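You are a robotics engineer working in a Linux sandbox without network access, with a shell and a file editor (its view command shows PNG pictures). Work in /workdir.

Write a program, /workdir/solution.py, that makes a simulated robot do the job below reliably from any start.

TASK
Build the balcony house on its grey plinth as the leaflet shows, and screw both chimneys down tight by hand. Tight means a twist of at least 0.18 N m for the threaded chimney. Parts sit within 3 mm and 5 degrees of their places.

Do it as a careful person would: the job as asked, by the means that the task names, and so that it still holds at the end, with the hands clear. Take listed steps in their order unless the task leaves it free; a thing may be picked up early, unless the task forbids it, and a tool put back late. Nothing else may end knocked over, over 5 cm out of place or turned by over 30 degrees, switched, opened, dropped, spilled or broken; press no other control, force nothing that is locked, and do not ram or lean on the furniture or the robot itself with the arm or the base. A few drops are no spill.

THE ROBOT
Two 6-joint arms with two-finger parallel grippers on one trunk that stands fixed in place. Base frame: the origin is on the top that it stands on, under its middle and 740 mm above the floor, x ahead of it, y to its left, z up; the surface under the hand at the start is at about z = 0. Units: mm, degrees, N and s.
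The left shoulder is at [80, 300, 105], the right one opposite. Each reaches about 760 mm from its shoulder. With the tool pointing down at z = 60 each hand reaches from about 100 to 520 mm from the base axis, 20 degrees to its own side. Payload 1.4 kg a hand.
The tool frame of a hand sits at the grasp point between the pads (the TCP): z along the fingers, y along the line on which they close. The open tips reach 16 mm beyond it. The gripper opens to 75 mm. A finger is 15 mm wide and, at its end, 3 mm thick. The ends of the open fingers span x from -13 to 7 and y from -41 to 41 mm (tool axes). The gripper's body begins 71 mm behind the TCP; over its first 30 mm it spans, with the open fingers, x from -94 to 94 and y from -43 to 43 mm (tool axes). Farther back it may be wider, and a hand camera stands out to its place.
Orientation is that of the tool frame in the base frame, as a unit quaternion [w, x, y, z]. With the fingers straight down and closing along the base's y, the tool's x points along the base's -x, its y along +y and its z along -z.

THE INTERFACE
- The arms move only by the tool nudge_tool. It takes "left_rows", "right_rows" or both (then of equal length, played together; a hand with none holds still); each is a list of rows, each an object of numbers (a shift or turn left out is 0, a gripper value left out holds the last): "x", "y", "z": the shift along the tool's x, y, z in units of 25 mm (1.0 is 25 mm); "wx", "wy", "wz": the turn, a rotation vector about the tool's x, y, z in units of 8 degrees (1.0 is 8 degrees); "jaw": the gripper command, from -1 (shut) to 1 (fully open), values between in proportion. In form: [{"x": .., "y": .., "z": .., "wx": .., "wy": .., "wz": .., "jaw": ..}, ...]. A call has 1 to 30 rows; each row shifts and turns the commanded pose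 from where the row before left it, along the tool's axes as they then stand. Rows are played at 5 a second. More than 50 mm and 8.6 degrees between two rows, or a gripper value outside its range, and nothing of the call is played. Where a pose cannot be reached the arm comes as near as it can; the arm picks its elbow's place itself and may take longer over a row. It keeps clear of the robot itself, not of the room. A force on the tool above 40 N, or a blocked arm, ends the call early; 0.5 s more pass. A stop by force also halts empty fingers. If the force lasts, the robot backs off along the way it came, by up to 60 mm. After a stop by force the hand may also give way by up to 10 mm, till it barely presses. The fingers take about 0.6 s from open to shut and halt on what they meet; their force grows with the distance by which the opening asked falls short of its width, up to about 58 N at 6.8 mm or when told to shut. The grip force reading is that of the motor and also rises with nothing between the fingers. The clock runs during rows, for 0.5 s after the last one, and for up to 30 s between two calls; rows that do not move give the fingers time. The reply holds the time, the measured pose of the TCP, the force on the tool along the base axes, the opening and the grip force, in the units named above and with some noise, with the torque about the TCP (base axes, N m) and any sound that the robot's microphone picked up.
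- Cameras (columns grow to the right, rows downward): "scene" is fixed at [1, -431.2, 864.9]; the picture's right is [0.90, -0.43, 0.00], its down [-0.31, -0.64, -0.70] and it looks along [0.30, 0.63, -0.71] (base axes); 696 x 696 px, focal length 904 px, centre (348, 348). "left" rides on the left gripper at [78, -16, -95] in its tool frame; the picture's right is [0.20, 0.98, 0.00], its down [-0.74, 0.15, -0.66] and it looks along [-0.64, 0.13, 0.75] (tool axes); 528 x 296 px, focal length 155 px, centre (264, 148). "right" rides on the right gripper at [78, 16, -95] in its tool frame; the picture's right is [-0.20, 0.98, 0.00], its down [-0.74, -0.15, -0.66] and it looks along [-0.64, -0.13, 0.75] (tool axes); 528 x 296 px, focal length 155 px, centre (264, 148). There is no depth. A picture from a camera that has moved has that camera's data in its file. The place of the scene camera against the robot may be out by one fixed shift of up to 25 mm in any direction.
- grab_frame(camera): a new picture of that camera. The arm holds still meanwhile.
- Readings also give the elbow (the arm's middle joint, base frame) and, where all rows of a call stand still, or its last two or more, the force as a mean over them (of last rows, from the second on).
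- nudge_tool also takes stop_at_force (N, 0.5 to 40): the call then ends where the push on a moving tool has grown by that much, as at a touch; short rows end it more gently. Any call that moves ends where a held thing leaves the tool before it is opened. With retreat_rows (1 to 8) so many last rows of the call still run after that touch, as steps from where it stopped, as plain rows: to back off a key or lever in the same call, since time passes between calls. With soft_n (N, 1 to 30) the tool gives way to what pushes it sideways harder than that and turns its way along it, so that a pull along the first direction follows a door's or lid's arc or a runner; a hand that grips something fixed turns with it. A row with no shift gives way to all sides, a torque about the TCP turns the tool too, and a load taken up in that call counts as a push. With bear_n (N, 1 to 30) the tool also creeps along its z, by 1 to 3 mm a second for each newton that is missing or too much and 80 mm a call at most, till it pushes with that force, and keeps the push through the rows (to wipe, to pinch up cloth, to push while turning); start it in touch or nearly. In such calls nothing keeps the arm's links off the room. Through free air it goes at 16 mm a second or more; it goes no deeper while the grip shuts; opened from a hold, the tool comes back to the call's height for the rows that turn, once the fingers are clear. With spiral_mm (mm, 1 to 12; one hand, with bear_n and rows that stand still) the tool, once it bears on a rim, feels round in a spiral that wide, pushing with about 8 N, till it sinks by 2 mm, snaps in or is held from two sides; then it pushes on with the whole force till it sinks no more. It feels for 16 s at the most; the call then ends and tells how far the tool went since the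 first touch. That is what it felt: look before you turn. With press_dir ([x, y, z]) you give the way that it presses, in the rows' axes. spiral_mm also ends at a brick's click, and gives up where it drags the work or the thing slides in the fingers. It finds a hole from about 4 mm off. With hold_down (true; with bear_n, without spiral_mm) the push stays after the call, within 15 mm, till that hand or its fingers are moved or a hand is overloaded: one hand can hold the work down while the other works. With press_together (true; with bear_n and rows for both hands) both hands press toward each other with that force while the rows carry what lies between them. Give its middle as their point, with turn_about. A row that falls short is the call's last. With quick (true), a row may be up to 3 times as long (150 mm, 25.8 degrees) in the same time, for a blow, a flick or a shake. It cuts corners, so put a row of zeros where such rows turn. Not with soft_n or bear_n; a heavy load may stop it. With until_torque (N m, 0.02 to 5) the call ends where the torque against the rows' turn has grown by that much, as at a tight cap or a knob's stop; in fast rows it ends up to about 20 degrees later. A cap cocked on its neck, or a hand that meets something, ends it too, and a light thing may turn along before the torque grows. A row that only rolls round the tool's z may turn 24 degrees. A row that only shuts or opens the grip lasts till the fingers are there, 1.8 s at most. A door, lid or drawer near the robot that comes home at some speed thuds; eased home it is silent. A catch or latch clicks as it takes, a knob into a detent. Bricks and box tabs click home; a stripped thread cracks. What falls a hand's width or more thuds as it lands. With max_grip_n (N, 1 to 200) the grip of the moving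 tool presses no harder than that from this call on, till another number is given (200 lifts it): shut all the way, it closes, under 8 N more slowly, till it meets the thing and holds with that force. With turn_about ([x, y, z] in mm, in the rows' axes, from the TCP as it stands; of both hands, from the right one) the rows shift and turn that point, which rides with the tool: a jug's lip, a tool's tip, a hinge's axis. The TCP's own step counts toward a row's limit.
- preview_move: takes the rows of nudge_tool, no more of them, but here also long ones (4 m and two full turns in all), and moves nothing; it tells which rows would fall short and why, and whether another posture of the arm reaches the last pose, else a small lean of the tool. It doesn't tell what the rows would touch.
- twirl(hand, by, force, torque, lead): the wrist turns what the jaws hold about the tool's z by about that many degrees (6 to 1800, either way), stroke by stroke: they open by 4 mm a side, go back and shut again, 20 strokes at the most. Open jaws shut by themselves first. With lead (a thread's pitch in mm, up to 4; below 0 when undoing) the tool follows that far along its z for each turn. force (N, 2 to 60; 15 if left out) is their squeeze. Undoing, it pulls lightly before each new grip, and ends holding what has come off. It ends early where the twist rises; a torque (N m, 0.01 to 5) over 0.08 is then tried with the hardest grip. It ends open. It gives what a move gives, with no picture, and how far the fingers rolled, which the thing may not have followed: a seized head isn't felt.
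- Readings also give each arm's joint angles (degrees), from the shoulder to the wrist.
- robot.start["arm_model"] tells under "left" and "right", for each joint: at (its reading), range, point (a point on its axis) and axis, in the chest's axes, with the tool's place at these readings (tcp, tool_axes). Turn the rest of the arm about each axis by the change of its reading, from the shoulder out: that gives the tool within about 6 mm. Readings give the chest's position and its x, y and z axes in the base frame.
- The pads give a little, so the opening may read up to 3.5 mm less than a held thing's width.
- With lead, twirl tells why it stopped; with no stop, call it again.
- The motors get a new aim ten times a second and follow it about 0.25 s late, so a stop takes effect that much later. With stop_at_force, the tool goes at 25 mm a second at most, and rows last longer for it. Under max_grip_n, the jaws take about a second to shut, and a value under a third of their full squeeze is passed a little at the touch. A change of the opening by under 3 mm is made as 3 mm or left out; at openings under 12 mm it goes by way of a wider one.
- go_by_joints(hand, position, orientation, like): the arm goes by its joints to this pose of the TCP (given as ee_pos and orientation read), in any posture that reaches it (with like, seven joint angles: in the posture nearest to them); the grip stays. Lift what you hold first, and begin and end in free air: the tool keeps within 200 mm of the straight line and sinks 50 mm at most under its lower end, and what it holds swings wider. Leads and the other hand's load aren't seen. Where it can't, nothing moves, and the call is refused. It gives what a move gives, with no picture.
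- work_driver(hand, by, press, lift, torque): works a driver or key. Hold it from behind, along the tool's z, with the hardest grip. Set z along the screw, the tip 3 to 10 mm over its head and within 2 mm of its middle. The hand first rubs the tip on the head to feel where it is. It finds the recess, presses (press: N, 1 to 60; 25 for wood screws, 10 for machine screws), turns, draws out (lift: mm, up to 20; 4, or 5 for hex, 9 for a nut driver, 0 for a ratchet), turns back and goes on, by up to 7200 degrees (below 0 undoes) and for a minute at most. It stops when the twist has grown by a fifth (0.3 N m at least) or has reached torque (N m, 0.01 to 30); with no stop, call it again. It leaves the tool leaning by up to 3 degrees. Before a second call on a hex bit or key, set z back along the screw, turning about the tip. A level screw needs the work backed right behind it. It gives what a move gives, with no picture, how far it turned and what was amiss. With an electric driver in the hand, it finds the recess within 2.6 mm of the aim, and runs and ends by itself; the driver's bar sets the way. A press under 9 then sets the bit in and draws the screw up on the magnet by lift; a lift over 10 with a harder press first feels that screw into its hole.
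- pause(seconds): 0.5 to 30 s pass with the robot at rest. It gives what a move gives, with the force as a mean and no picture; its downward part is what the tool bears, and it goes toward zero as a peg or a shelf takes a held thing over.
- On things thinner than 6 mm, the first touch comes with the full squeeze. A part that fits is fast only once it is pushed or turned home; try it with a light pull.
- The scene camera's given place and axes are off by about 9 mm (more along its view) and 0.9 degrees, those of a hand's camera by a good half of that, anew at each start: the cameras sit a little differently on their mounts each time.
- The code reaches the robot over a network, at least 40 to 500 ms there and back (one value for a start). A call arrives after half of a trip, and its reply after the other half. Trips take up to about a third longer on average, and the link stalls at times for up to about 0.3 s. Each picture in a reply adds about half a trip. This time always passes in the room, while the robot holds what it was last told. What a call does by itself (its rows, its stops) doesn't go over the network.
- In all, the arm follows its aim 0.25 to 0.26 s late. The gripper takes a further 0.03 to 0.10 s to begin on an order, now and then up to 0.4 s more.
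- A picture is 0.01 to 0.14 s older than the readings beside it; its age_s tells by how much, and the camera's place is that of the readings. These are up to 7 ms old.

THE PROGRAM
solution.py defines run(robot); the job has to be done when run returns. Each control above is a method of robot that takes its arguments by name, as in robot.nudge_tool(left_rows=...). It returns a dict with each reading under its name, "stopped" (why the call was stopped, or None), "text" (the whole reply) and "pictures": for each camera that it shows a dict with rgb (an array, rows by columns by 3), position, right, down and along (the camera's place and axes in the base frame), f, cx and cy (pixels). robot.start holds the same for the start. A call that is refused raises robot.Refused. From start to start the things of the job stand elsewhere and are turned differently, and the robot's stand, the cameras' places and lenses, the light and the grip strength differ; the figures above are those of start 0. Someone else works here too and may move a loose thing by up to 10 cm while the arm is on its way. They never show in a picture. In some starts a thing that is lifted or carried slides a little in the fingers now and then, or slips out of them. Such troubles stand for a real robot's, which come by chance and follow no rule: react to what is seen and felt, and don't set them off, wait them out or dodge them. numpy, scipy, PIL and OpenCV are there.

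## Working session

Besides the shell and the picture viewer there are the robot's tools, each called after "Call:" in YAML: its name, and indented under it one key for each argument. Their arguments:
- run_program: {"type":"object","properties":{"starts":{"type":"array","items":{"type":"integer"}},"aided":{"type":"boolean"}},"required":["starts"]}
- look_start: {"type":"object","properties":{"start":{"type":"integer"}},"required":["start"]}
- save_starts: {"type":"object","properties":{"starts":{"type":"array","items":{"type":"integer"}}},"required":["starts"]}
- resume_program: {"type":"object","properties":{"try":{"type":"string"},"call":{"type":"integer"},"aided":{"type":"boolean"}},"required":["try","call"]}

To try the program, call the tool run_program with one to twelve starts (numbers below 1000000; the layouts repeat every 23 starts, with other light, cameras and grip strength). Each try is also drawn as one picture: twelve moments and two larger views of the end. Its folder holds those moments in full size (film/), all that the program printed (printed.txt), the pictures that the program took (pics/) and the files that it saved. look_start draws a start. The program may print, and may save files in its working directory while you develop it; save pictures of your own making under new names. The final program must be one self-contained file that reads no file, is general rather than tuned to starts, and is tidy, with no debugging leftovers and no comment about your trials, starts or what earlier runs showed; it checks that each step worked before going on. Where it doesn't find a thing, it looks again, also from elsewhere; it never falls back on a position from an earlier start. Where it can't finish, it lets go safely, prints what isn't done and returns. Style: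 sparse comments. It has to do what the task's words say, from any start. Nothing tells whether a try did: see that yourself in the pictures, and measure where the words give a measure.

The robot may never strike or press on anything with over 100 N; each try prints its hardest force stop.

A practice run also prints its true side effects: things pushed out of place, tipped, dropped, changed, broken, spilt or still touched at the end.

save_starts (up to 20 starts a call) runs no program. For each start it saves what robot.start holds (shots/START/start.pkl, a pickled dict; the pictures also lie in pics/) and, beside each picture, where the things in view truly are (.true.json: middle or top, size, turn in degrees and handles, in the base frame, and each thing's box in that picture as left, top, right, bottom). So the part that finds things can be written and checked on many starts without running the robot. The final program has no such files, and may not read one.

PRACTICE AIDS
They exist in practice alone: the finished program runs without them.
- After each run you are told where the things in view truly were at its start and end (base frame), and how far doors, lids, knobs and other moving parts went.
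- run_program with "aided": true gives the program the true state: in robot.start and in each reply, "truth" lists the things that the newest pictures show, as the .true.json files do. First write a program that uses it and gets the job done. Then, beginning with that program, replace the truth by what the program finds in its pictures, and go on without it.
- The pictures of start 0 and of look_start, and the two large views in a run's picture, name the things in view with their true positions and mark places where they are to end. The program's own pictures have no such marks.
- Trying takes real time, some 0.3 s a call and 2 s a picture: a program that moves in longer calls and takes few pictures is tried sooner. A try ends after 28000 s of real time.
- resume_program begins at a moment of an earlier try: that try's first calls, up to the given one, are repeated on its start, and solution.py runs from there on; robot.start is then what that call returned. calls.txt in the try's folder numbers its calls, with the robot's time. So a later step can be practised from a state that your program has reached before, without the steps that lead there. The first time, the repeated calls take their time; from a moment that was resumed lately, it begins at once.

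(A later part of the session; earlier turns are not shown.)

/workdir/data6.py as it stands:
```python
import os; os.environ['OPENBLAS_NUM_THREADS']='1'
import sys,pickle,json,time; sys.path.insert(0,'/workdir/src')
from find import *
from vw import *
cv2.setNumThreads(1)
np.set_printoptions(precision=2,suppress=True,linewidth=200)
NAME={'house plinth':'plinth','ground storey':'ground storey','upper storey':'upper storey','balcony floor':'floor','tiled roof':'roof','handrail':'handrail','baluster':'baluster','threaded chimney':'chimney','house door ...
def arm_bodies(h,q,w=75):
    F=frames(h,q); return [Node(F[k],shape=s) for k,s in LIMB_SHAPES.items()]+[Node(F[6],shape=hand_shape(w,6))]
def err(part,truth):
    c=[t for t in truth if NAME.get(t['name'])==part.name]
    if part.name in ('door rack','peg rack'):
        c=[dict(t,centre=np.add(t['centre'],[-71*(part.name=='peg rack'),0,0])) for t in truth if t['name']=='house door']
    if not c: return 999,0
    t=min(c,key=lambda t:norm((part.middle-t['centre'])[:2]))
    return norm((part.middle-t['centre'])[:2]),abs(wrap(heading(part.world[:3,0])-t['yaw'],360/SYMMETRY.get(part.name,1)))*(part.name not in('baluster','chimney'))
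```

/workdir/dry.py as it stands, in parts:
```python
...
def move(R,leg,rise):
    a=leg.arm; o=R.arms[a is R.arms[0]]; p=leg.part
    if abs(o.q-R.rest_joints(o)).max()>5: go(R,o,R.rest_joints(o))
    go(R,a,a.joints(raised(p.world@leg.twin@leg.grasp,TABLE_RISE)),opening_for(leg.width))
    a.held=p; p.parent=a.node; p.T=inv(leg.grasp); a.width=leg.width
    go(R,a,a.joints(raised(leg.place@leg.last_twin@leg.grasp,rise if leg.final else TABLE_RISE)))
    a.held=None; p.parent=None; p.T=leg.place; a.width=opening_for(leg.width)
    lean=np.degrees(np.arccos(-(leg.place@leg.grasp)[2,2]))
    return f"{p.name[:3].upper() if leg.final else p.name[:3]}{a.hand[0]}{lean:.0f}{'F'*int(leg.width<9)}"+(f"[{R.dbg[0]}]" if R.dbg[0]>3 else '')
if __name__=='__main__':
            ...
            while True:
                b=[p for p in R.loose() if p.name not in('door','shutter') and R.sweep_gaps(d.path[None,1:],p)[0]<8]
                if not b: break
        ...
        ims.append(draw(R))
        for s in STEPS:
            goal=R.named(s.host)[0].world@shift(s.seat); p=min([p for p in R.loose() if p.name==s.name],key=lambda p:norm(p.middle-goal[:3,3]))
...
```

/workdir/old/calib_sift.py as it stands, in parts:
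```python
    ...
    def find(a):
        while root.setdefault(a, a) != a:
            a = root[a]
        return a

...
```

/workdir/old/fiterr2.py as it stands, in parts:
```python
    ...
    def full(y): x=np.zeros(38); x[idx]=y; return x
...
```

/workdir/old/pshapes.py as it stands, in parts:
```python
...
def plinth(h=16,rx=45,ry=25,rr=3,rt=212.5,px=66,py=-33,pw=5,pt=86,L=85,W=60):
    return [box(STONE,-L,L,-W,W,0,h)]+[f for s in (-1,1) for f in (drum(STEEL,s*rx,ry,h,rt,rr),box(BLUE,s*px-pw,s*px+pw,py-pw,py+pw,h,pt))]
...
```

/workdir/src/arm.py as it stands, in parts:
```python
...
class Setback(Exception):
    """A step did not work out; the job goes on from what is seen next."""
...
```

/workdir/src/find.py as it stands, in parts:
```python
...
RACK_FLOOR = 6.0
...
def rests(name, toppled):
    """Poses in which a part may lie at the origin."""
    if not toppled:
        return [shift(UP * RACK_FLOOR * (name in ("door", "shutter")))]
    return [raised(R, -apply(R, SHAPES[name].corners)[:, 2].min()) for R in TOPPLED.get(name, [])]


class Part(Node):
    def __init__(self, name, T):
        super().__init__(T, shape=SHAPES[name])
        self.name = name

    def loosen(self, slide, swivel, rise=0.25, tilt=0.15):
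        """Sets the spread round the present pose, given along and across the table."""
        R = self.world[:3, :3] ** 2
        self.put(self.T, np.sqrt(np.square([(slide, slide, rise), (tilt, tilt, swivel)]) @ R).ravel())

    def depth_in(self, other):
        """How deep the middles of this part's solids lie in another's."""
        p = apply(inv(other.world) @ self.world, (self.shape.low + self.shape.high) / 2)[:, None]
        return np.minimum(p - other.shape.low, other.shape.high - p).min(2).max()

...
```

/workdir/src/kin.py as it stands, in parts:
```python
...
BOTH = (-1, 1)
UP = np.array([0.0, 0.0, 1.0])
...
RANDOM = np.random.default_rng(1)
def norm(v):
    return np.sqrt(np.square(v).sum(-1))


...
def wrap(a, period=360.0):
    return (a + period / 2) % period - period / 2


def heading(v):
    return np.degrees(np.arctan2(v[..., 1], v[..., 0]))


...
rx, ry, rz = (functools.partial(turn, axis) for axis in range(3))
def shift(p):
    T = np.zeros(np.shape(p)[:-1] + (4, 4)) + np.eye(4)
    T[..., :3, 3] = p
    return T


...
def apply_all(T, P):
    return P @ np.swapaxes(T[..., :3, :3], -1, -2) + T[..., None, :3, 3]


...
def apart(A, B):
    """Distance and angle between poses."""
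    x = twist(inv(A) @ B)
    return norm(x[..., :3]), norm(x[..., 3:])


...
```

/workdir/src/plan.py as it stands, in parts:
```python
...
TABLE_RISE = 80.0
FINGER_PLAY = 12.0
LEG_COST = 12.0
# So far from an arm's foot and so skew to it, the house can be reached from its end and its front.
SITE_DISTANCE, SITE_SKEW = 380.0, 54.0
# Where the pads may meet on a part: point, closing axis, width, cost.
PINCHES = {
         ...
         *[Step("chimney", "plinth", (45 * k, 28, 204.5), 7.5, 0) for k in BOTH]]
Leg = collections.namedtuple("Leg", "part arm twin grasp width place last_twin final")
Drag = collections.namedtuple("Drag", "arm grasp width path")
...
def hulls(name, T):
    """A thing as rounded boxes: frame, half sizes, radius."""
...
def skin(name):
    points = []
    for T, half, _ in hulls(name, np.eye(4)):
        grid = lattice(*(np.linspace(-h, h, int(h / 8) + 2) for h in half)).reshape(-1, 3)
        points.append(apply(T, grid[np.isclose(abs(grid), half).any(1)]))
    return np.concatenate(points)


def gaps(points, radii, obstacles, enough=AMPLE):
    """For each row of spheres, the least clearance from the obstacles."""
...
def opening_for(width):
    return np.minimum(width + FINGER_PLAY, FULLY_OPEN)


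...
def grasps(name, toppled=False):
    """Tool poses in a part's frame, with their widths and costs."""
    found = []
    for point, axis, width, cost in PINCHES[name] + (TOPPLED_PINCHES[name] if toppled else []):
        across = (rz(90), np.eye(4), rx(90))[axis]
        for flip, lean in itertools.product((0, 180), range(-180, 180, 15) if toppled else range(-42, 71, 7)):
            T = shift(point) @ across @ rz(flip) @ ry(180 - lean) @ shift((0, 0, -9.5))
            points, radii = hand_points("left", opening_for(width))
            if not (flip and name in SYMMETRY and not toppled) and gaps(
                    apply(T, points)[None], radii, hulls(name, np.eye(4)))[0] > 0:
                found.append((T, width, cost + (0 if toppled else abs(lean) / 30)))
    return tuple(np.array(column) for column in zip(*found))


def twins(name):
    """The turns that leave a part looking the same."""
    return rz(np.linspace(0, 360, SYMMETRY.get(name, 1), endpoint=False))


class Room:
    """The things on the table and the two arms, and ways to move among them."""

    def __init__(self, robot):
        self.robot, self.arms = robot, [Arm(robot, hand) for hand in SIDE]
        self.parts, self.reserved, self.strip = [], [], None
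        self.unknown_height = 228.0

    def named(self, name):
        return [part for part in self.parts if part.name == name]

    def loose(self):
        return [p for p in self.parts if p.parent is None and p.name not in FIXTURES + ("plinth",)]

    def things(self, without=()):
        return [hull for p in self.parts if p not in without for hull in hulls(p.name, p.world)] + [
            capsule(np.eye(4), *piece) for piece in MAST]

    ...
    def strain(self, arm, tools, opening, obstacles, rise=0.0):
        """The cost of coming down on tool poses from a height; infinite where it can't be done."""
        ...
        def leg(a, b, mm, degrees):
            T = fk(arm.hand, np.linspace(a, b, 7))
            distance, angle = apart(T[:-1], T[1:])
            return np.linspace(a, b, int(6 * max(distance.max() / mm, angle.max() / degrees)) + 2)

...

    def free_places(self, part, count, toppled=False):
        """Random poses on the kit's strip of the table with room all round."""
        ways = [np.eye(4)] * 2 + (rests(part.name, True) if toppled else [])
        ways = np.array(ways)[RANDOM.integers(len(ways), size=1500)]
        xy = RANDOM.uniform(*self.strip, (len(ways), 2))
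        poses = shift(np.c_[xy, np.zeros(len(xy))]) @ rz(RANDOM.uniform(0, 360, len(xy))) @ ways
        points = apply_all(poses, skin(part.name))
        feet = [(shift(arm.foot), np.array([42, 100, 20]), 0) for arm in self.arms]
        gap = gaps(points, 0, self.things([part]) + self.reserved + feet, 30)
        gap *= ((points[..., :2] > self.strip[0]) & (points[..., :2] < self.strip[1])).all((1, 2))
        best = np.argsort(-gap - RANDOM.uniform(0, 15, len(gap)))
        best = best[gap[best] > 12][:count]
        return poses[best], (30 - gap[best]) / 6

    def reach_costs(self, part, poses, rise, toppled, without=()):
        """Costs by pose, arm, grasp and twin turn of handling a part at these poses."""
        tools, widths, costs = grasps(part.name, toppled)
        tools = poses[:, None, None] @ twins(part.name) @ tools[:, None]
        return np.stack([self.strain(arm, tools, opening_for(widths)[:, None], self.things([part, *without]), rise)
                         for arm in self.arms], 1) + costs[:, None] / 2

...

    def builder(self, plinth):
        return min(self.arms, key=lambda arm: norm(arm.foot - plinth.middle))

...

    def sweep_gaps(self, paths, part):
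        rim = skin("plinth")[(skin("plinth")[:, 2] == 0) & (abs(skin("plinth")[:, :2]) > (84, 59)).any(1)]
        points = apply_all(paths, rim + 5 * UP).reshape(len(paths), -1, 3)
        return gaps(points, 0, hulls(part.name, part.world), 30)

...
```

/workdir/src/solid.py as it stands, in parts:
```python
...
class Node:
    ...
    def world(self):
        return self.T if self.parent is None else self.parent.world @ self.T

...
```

View /workdir/v/a.png

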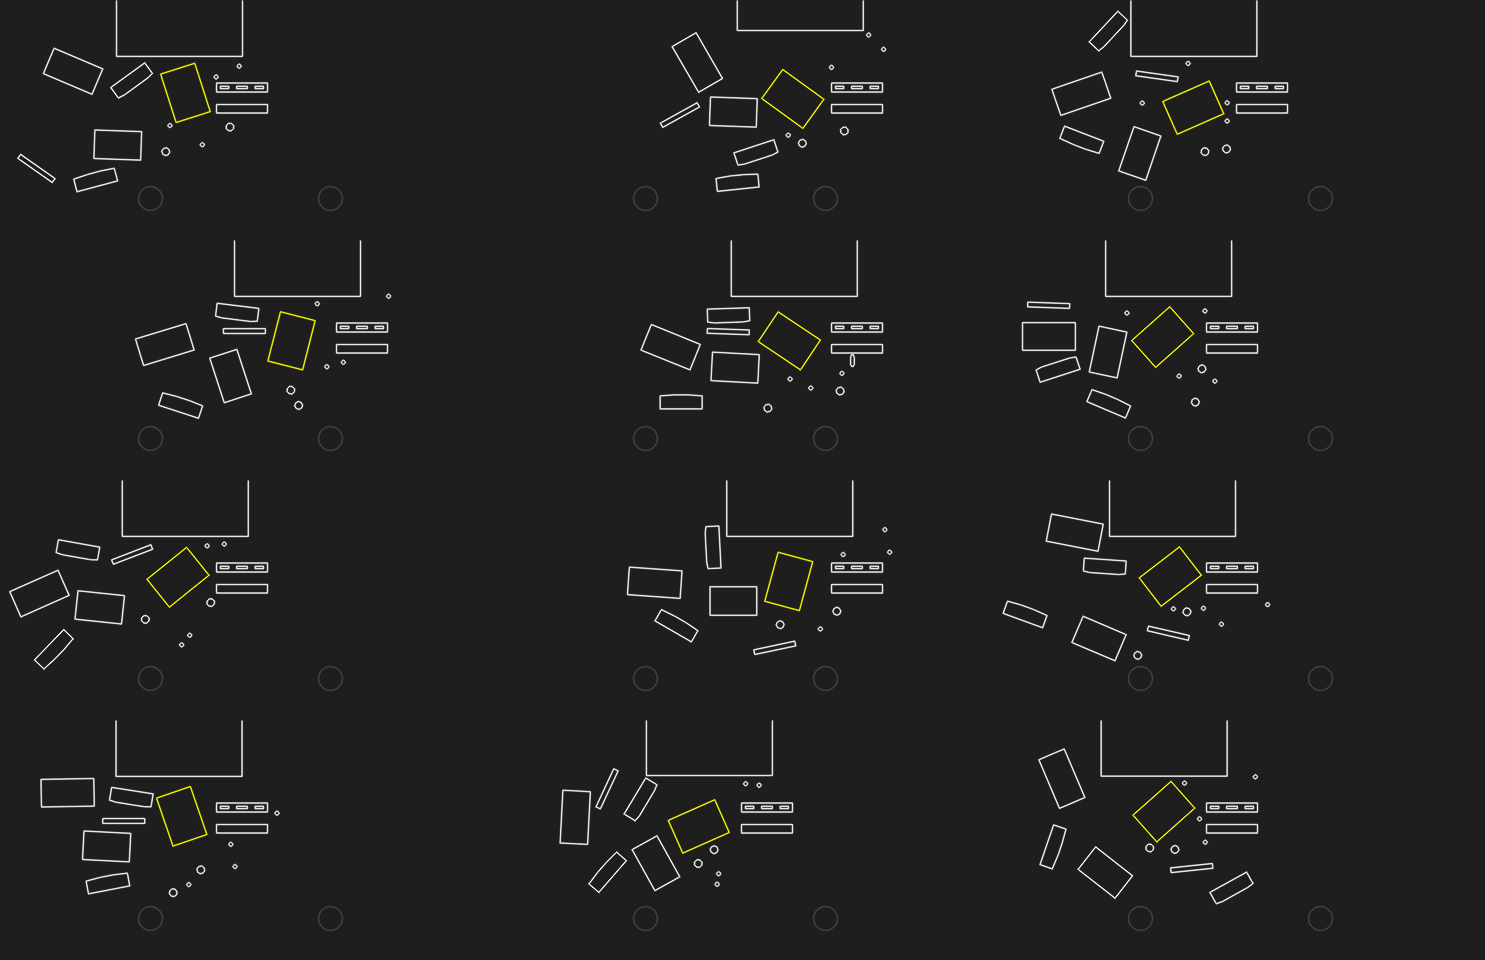

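```bash
cd /workdir && python - <<'E'
s=open('src/plan.py').read()
a=s.index('    def reach_costs'); b=s.index('    def builder')
s=s[:a]+'''    def reach_costs(self, part, poses, rise, obstacles, tilts=(0,)):
        """Costs by pose, arm, grasp and way of taking that grasp."""
        _, widths, costs = grasps(part.name, part.toppled)
        tools, tilt = ways_to_grasp(part, tilts)
        opening = opening_for(widths[:, None] + tilt / 2)
        return np.stack([self.strain(arm, poses[:, None, None] @ tools, opening, obstacles, rise)
                         for arm in self.arms], 1) + costs[:, None] / 2 + tilt / 4

    def blocker(self, part, pose, rise, tilts):
        """A loose part that keeps the hands from a pose."""
        near = sorted((p for p in self.loose() if p is not part), key=lambda p: norm(p.middle - pose[:3, 3]))
        for k, other in enumerate(near):
            if self.reach_costs(part, pose[None], rise, self.things([part] + near[:k + 1]), tilts).min() < np.inf:
                return other
        raise Setback(f"neither hand can get at the {part.name} or its place")

    def next_leg(self, part, goal=None, rise=0.0, depth=0):
        """The next carry that brings a part nearer to its goal, or with none out of the way."""
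        tools, widths, _ = grasps(part.name, part.toppled)
        obstacles, poses = self.things([part]), part.world[None]
        for tilts in ((0,), TILTS):
            start = self.reach_costs(part, poses, TABLE_RISE, obstacles, tilts)[0]
            if start.min() < np.inf:
                break
        costs = [start]
        if goal is not None:
            poses = np.r_[poses, [goal]]
            costs += list(self.reach_costs(part, goal[None], rise, obstacles))
            costs[1][int(self.builder() is self.arms[0])] += 5
        for cost, pose, up, ways in zip(costs, poses, (TABLE_RISE, rise), (TILTS, (0,))):
            if cost.min() == np.inf and depth < 3:
                return self.next_leg(self.blocker(part, pose, up, ways), depth=depth + 1)
        crowding = np.zeros(len(poses))
        for batch in range(14):
            best = np.array([cost.min(2).ravel() for cost in costs])
            legs = np.array([(best + row).min(1) for row in best]) + LEG_COST + crowding
            legs[:, 0] = np.inf
            to_go = np.full(len(poses), np.inf)
            to_go[1:None if goal is None else 2] = 0
            for _ in range(4):
                to_go = np.minimum(to_go, (legs + to_go).min(1))
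            if to_go[0] < LEG_COST * (2.1 + 0.45 * batch):
                stop = (legs[0] + to_go).argmin()
                a, g = divmod((best[0] + best[stop]).argmin(), len(tools))
                takes, tilt = ways_to_grasp(part, tilts)
                k, twin = start[a, g].argmin(), twins(part.name)[costs[stop][a, g].argmin()]
                self.dbg = batch, to_go[0], tilt[k]  # DEV
                return Leg(part, self.arms[a], takes[g, k], opening_for(widths[g] + tilt[k] / 2),
                           tools[g], widths[g], poses[stop], twin, goal is not None and stop == 1)
            more, crowded = self.free_places(part, np.clip(2500 // len(tools) // len(twins(part.name)), 6, 60))
            poses, crowding = np.r_[poses, more], np.r_[crowding, crowded]
            costs += list(self.reach_costs(part, more, TABLE_RISE, obstacles))
        raise Setback(f"found no way to bring the {part.name} to its place")

    def builder(self):
        return min(self.arms, key=lambda arm: norm(arm.foot - self.named("plinth")[0].middle))

    def handy(self, plinth, slack):
        out = plinth.world[:3, 3] - self.builder().foot
        skew = abs(wrap(heading(plinth.world[:, 1]) - heading(out)))
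        return abs(skew - SITE_SKEW) < slack and abs(norm(out) - SITE_DISTANCE) < 35 + 2 * slack

    def shuts_in(self, site, without):
        """Whether a house on that site would keep the hands from a part."""
        house = hulls("plinth", site) + [(site @ shift((0, 15, 140)), np.array([85, 57, 50]), 0)]
        near = [p for p in self.loose() if p not in without and norm(p.middle - site[:3, 3]) < 220]
        return any(self.reach_costs(p, p.world[None], TABLE_RISE, self.things([p, *without]) + house, TILTS).min() > 12
                   for p in sorted(near, key=lambda p: norm(p.middle - site[:3, 3])))

    def plan_drag(self, plinth):
        """A way to slide the plinth to a handy pose that disturbs few parts."""
        arm, here, n = self.builder(), plinth.world, 1500
        bearing = heading(here[:3, 3] - arm.foot) + RANDOM.normal(0, 10, n)
        distance, skew = SITE_DISTANCE + RANDOM.uniform(-40, 35, n), SITE_SKEW * RANDOM.choice(BOTH, n)
        slide = arm.foot + rz(bearing)[:, :3, 0] * distance[:, None] - here[:3, 3]
        swivel, share = wrap(bearing + skew - heading(here[:, 1])), np.linspace(0, 1, 13)
        bulge = RANDOM.normal(size=(n, 1, 3)) * (15, 15, 0) * np.sin(np.pi * share)[:, None]
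        paths = shift(slide[:, None] * share[:, None] + bulge) @ here @ rz(
            swivel[:, None] * share ** RANDOM.uniform(1, 2, (n, 1)))
        cost = abs(swivel) / 40 + (norm(slide) + norm(bulge).max(1) + distance) / 80
        movable = [p for p in self.loose() if not p.racked]
        for part in self.parts:
            if part is not plinth and part.parent is None:
                gap, at_first = sweep_gaps(paths[:, 1:], part), sweep_gaps(paths[:1, :1], part)[0]
                cost += (3 if part in movable else 100) * (gap < min(9, at_first - 1)) - gap / 30
        tools, widths, grasp_costs = grasps("plinth")
        for _ in range(60):
            path = paths[cost.argmin()]
            cost += 50 * (apart(path[-1], paths[:, -1]) < np.array([[12], [20]])).all(0)
            gone = [p for p in movable if sweep_gaps(path[None, 1:], p)[0] < 9]
            obstacles, opening = self.things([plinth, *gone]), opening_for(widths)
            total = (grasp_costs + self.strain(arm, path[:, None] @ tools, opening, obstacles).max(0) + sum(
                self.strain(arm, T @ tools, opening, obstacles + hulls("plinth", T), TABLE_RISE) for T in path[[0, -1]]))
            if total.min() < np.inf and not self.shuts_in(path[-1], [plinth, *gone]):
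                return Drag(arm, tools[total.argmin()], widths[total.argmin()], path)
        raise Setback("found no way to turn the plinth")
'''
s=s.replace('''class Room:''','''def ways_to_grasp(part, tilts):
    """Each grasp on each twin, also tilted out of true to gain reach."""
    ways = list(itertools.product(twins(part.name), tilts))
    tools = grasps(part.name, part.toppled)[0] @ shift(PAD * UP)
    return (np.stack([twin @ tools @ rx(tilt) @ shift(-(PAD + abs(tilt) / 7) * UP) for twin, tilt in ways], 1),
            np.abs([tilt for _, tilt in ways]))


def sweep_gaps(paths, part):
    """The room between a part and the plinth on each of its paths."""
    rim = skin("plinth")[(skin("plinth")[:, 2] < 1) & (abs(skin("plinth")[:, :2]) > (84, 59)).any(1)]
    return gaps(apply_all(paths, rim + 5 * UP).reshape(len(paths), -1, 3), 0, hulls(part.name, part.world), 30)


class Room:''')
s=s.replace('shift((0, 0, -9.5))','shift(-PAD * UP)').replace('LEG_COST = 12.0\n','LEG_COST = 12.0\nPAD = 9.5\nTILTS = (0, -10, 10, -16, 16, -24, 24)\n')
s=s.replace('"part arm twin grasp width place last_twin final"','"part arm take opening grasp width place twin final"')
s=s.replace('def free_places(self, part, count, toppled=False):','def free_places(self, part, count):').replace('(rests(part.name, True) if toppled else [])','(rests(part.name, True) if part.toppled else [])')
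open('src/plan.py','w').write(s)
s=open('src/find.py').read()
s=s.replace('''        self.name = name

''','''        self.name = name

    @property
    def toppled(self):
        return bool(self.world[2, 2] < 0.9)

    @property
    def racked(self):
        return self.name in ("door", "shutter") and not self.toppled and self.world[2, 3] > RACK_FLOOR / 2

''')
open('src/find.py','w').write(s)
s=open('dry.py').read()
s=s.replace("p.world@leg.twin@leg.grasp","p.world@leg.take").replace("leg.last_twin","leg.twin").replace("{'F'*int(leg.width<9)}","{'F'*int(leg.width<9)}{'T%d'%R.dbg[2] if R.dbg[2] else ''}").replace("R.sweep_gaps","sweep_gaps")
open('dry.py','w').write(s)
E
(timeout 200 python dry.py "range(12)" a > /tmp/a.txt 2>&1 & timeout 200 python dry.py "range(12,23)" b > /tmp/b.txt 2>&1; wait; cat /tmp/a.txt /tmp/b.txt | sed 's/BAL[lr][0-9]* //g; s/CHI.*//')
```

```text
0 3s rows 693 rt 0.1 n17 DRAG31/21 grol0 GROl63 DOOl56 FLOl35 uppl0 UPPl49 SHUl49 SHUl49 HANl7 ROOl49 
1 3s rows 758 rt 0.1 n17 uppr42 DRAG17/37 gror7 GROr42 DOOr56 FLOr35 UPPr49 SHUr42 SHUr42 HANr49 ROOr56 
2 3s rows 686 rt 0.1 n17 DRAG14/26 grol0 GROl63 DOOl56 flol7 FLOl35 UPPl56 SHUl49 SHUl63 HANl7 ROOl42 
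3 2s rows 729 rt 0.1 n16 DRAG19/19 GROr63 DOOr56 FLOr35 UPPl63 SHUr42 SHUr49 HANr21 rool0 ROOr42 
4 3s rows 760 rt 0.1 n17 DRAG22/21 grol0 GROr56 DOOr56 FLOr35 uppl42 UPPr49 SHUr49 SHUr42 HANr28 ROOr56 
5 2s rows 657 rt 0.1 n17 DRAG9/40 grol14 GROl63 DOOl56 flol0 FLOl35 UPPl49 SHUl42 SHUl56 HANl42 ROOl42 
6 3s rows 668 rt 0.1 n18 DRAG22/35 grol7 GROl63 DOOl56 flol0 FLOl35 uppl7 UPPl49 SHUl42 SHUl56 HANl7 ROOl42 
7 2s rows 721 rt 0.1 n17 DRAG6/43 GROr63 DOOr56 flol7 FLOr35 uppl42 UPPr49 SHUr42 SHUr49 HANr7 ROOr56 
8 3s rows 665 rt 0.1 n17 DRAG25/52 GROl56 DOOl56 FLOl35 uppl0 UPPl49 SHUl42 SHUl56 HANl7 ROOl42T10 
9 3s rows 821 rt 0.1 n17 DRAG57/21 grol0 GROl63 DOOl56 FLOl35 uppl7 UPPl49 SHUl49 SHUl49 HANl7 ROOl49 
10 3s rows 550 rt 0.1 n16 DRAG65/14 grol0 GROl63 DOOl56 FLOl35 UPPl49 SHUl49 SHUl63 HANl7 ROOl42 
11 3s rows 653 rt 0.1 n17 uppl21 DRAG80/58 GROl63 DOOl56 flol0 FLOl35 UPPl49 SHUl42 SHUl56 HANl7 ROOl49 
12 3s rows 637 rt 0.1 n17 hanr7 DRAG25/39 grol42 GROr63 DOOr56 FLOr35 UPPr42 SHUr42 SHUr42 HANr7 ROOr56 
13 2s rows 697 rt 0.1 n16 DRAG26/74 GROl63 DOOr56 FLOr35 uppl42 UPPr49 SHUr42 SHUr49 HANr28 ROOr56 
14 3s rows 720 rt 0.1 n18 ball21 DRAG25/41 grol0 GROl63 DOOl56 FLOl28 uppl7 UPPl49 SHUl42 SHUl56 HANl7 ROOl42 
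15 3s rows 737 rt 0.1 n17 DRAG50/32 grol14 GROr63 DOOr56 FLOr35 uppl35 UPPr49 SHUr49 SHUr42 HANr21 ROOr56 
Traceback (most recent call last):
  File "/workdir/dry.py", line 54, in <module>
    goal=R.named(s.host)[0].world@shift(s.seat); p=min([p for p in R.loose() if p.name==s.name],key=lambda p:norm(p.middle-goal[:3,3]))
                                                   ~~~^^^^^^^^^^^^^^^^^^^^^^^^^^^^^^^^^^^^^^^^^^^^^^^^^^^^^^^^^^^^^^^^^^^^^^^^^^^^^^^^^
ValueError: min() iterable argument is empty
```

```bash
cd /workdir && sed -i 's/^        for s in STEPS:$/        for s in STEPS:\n            if not any(p.name==s.name for p in R.loose()): continue/' dry.py && timeout 200 python dry.py "range(16,23)" b 2>&1 | sed 's/BAL[lr][0-9]* //g; s/CHI.*//'; cat t_search.py; sed -n 1,60p probelib.py; ls runs/006_start0 runs/006_start0/pics | head -30
```

```text
16 3s rows 732 rt 0.1 n16 DRAG7/31 GROr63 DOOr56 flol0 FLOr35 UPPl63T24 SHUr42 SHUr49 HANr7 rool7 ROOr42 
17 3s rows 681 rt 0.1 n17 DRAG11/24 grol14 GROl63 DOOl56 FLOl28 uppl7 UPPl49 SHUl49 SHUl63 HANl7 ROOl49 
18 1s rows 519 rt 0.1 n15 grol7 GROl63 DOOl56 FLOl35 UPPl49 SHUl49 SHUl63 HANl7 ROOl42 
19 4s rows 919 rt 0.1 n19 DRAG40/19 grol0 GROr56 DOOr56 FLOr35 uppr21[5] uppl0 UPPr49 SHUr49 SHUr42 HANr7 rool35 ROOr42 
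20 3s rows 632 rt 0.2 n17 hanl0 DRAG15/43 grol0 GROl63 DOOl56 FLOl35 UPPl49 SHUl42 SHUl56 HANl7 ROOl49 
21 3s rows 685 rt 0.2 n17 DRAG23/16 grol0 GROl42 DOOl56 FLOl35 uppl0T24 UPPl49 SHUl49 SHUl49 HANl7 ROOl42 
22 3s rows 628 rt 0.1 n17 DRAG15/78 grol21 GROl63 DOOl56 FLOl35 uppl0 UPPl49 SHUl49 SHUl56F HANl35 ROOl42 
from data6 import *
def grain(view):
    if not hasattr(view,'_g'):
        gx,gy=(cv2.Sobel(view.image,-1,*d,scale=1/8) for d in ((1,0),(0,1)))
        xx,yy,xy=(gx*gx).sum(2),(gy*gy).sum(2),(gx*gy).sum(2)
        k=1/(xx+yy+(0.06*(view.image[...,0]+30))**2)
        view._g=np.dstack([(xx-yy)*k,2*xy*k])
    return view._g
rng=np.random.default_rng(0)
def search(view,bodies,node,spread,others=(),count=2500,blurs=(3.5,2.5,1.6,1.0),keep=25):
    O=[Outline(view,b,list(bodies)+list(others),gap=5) for b in bodies]
    P=np.concatenate([apply(o.body.world,o.points) for o in O]); n=np.concatenate([o.pixels()[1] for o in O]); w=np.concatenate([o.weight for o in O])
    if len(P)<5: return 0
    pick=np.argsort(-w*rng.uniform(0.2,1,len(w)))[:250]; P,n,w=P[pick],n[pick],w[pick]
    want=(np.c_[n[:,0]**2-n[:,1]**2,2*n[:,0]*n[:,1]]*w[:,None]/w.sum()).astype(np.float32)
    W=node.world; local=np.c_[apply(inv(W),P),np.ones(len(P))].T.astype(np.float32); K=np.array([[view.f,0,view.centre[0]-.5,0],[0,view.f,view.centre[1]-.5,0],[0,0,1,0]])@inv(view.node.world)@W
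    x=np.zeros((1,6)); spread=np.array(spread,float)
    for blur in blurs:
        x=np.r_[x,x[np.arange(count)%len(x)]+rng.normal(size=(count,6))*spread]
        D=np.tile(np.eye(4),(len(x),1,1)); D[:,:3,:3]=Rotation.from_rotvec(x[:,3:],degrees=True).as_matrix(); D[:,:3,3]=x[:,:3]
        c=((K@D).astype(np.float32).reshape(-1,4)@local).reshape(len(x),3,-1)
        E=cv2.remap(cv2.GaussianBlur(grain(view),(0,0),blur),c[:,0]/c[:,2],c[:,1]/c[:,2],cv2.INTER_LINEAR)
        s=E.reshape(len(x),-1)@want.ravel(); top=np.argsort(-s)[:keep]; x=x[top]; spread=spread*(0.3 if count>700 else 0.5); count=700; keep=max(4,keep//2)
    node.T=node.T@(inv(D[top[0]]) if node in view.node.chain() else D[top[0]])
    return s[top[0]]
if __name__=='__main__':
  for st in (0,1,4,5,14,16):
    t=time.time(); V,B=load(st); P=[b for b in B if b.kind!='leaflet']; ql={}; sc=[]
    for v in V:
        v.given=v.node.T; v.node.put(v.node.T,[25,25,25,4,4,4])
        if v.cam!='scene':
            v.q=ik(v.cam,v.T); v.dirs=np.sign(v.q-ql.get(v.cam,v.q)); ql[v.cam]=v.q
            v.robot_bodies=[Node(inv(MOUNT[v.cam]),v.node,None,hand_shape(75,4))]
        sc.append(search(v,P,v.node,[8,8,11,.6,.6,.6] if v.cam=='scene' else [9,9,9,2.5,2.5,2.5],B))
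        align([v],P,[v.node],B,(3,2,1.5))
    O=align(V,P,[v.node for v in V]+P,B,(1.5,1.2))
    out=[]
    for v in V:
        mine=[o for o in O if o.view is v]; H,g=normal_equations(mine,[v.node],0.7)
        out.append(dict(cam=v.cam,C=v.node.T,H=H,q=getattr(v,'q',None),dirs=getattr(v,'dirs',None),ag=agreement(mine),given=v.given))
    print(st,round(time.time()-t),np.array([o['ag'][0] for o in out])); print('    ',np.array(sc))
    pickle.dump((out,[(b.kind,b.T) for b in B]),open(f'runs/006_start{st}/fit.pkl','wb'))
import pickle, time
np.set_printoptions(precision=2,suppress=True,linewidth=200)
def row(A,B):
    D=inv(A)@B; w=rotvec(D[:3,:3])/8; d=D[:3,3]/25
    return dict(x=float(d[0]),y=float(d[1]),z=float(d[2]),wx=float(w[0]),wy=float(w[1]),wz=float(w[2]))
def okq(q): return q is not None and (q>LOW+[2,2,25,2,2,2]).all() and (q<HIGH-2).all()
class P:
    def __init__(s,robot,h):
        s.robot=robot; s.h=h; s.r=robot.start; s.shots=[]
    @property
    def T(s): return pose(Rotation.from_quat(s.r[s.h+'_orientation'],scalar_first=True).as_matrix(), s.r[s.h+'_ee_pos'])
    @property
    def q(s): return np.array(s.r[s.h+'_joint angles'])[[0,1,3,4,5,6]]
    def call(s,rows,**k):
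        for i in range(0,len(rows),30):
            s.r=s.robot.nudge_tool(**{s.h+'_rows':rows[i:i+30]},**k)
            if s.r['stopped']: print('STOP',s.r['stopped']); break
    def path(s,Ts,**k):
        s.call([row(a,b) for a,b in zip(Ts,Ts[1:])],**k)
    def joint(s,T):
        q0=s.q; q1=ik(s.h,T); assert okq(q1),q1
        n=2
        while True:
            Ts=[fk(s.h,q0+(q1-q0)*t) for t in np.linspace(0,1,n)]
            if all(np.linalg.norm((b-a)[:3,3])<40 and np.linalg.norm(rotvec(a[:3,:3].T@b[:3,:3]))<8.3 for a,b in zip(Ts,Ts[1:])): break
            n+=1
        s.path(Ts)
    def line(s,T,step=30,**k):
        A=s.T; w=rotvec(A[:3,:3].T@T[:3,:3]); d=T[:3,3]-A[:3,3]
        n=int(max(np.linalg.norm(d)/step,np.linalg.norm(w)/8))+1
        s.path([pose(A[:3,:3]@rot(w*t),A[:3,3]+d*t) for t in np.linspace(0,1,n+1)],**k)
    def az(s,p): return math.degrees(math.atan2(p[1]-300*SIDE[s.h],p[0]-60))
    def tool(s,p,lean=0,roll=0,daz=0):
        for l in range(lean,90):
            T=pose(rz(s.az(p)+daz)@ry(180-l)@rz(roll),p)
            if okq(ik(s.h,T)): return T
    def high(s,p,z=270): return s.tool([p[0],p[1],z],35)
    def shot(s,tag,cam=None):
        s.call([{}])
        g=s.robot.grab_frame(camera=cam or s.h)
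        s.shots.append(dict(tag=tag,h=s.h,q=s.q,T=s.T,pic=g['pictures'][cam or s.h],cam=cam or s.h,w=s.r[s.h+'_gripper_width'],truth=g.get('truth')))
        pickle.dump(s.shots,open(f'shots_{s.h}.pkl','wb'))
runs/006_start0:
calls.txt
film
film.png
fit.pkl
log_left.pkl
log_right.pkl
pics
printed.txt
shots_left.pkl
shots_right.pkl
solution.py

runs/006_start0/pics:
000_left.json
000_left.png
000_right.json
000_right.png
000_scene.json
000_scene.png
010_scene.json
010_scene.png
015_scene.json
015_scene.png
018_left.json
018_left.png
022_left.json
022_left.png
025_left.json
025_left.png
```

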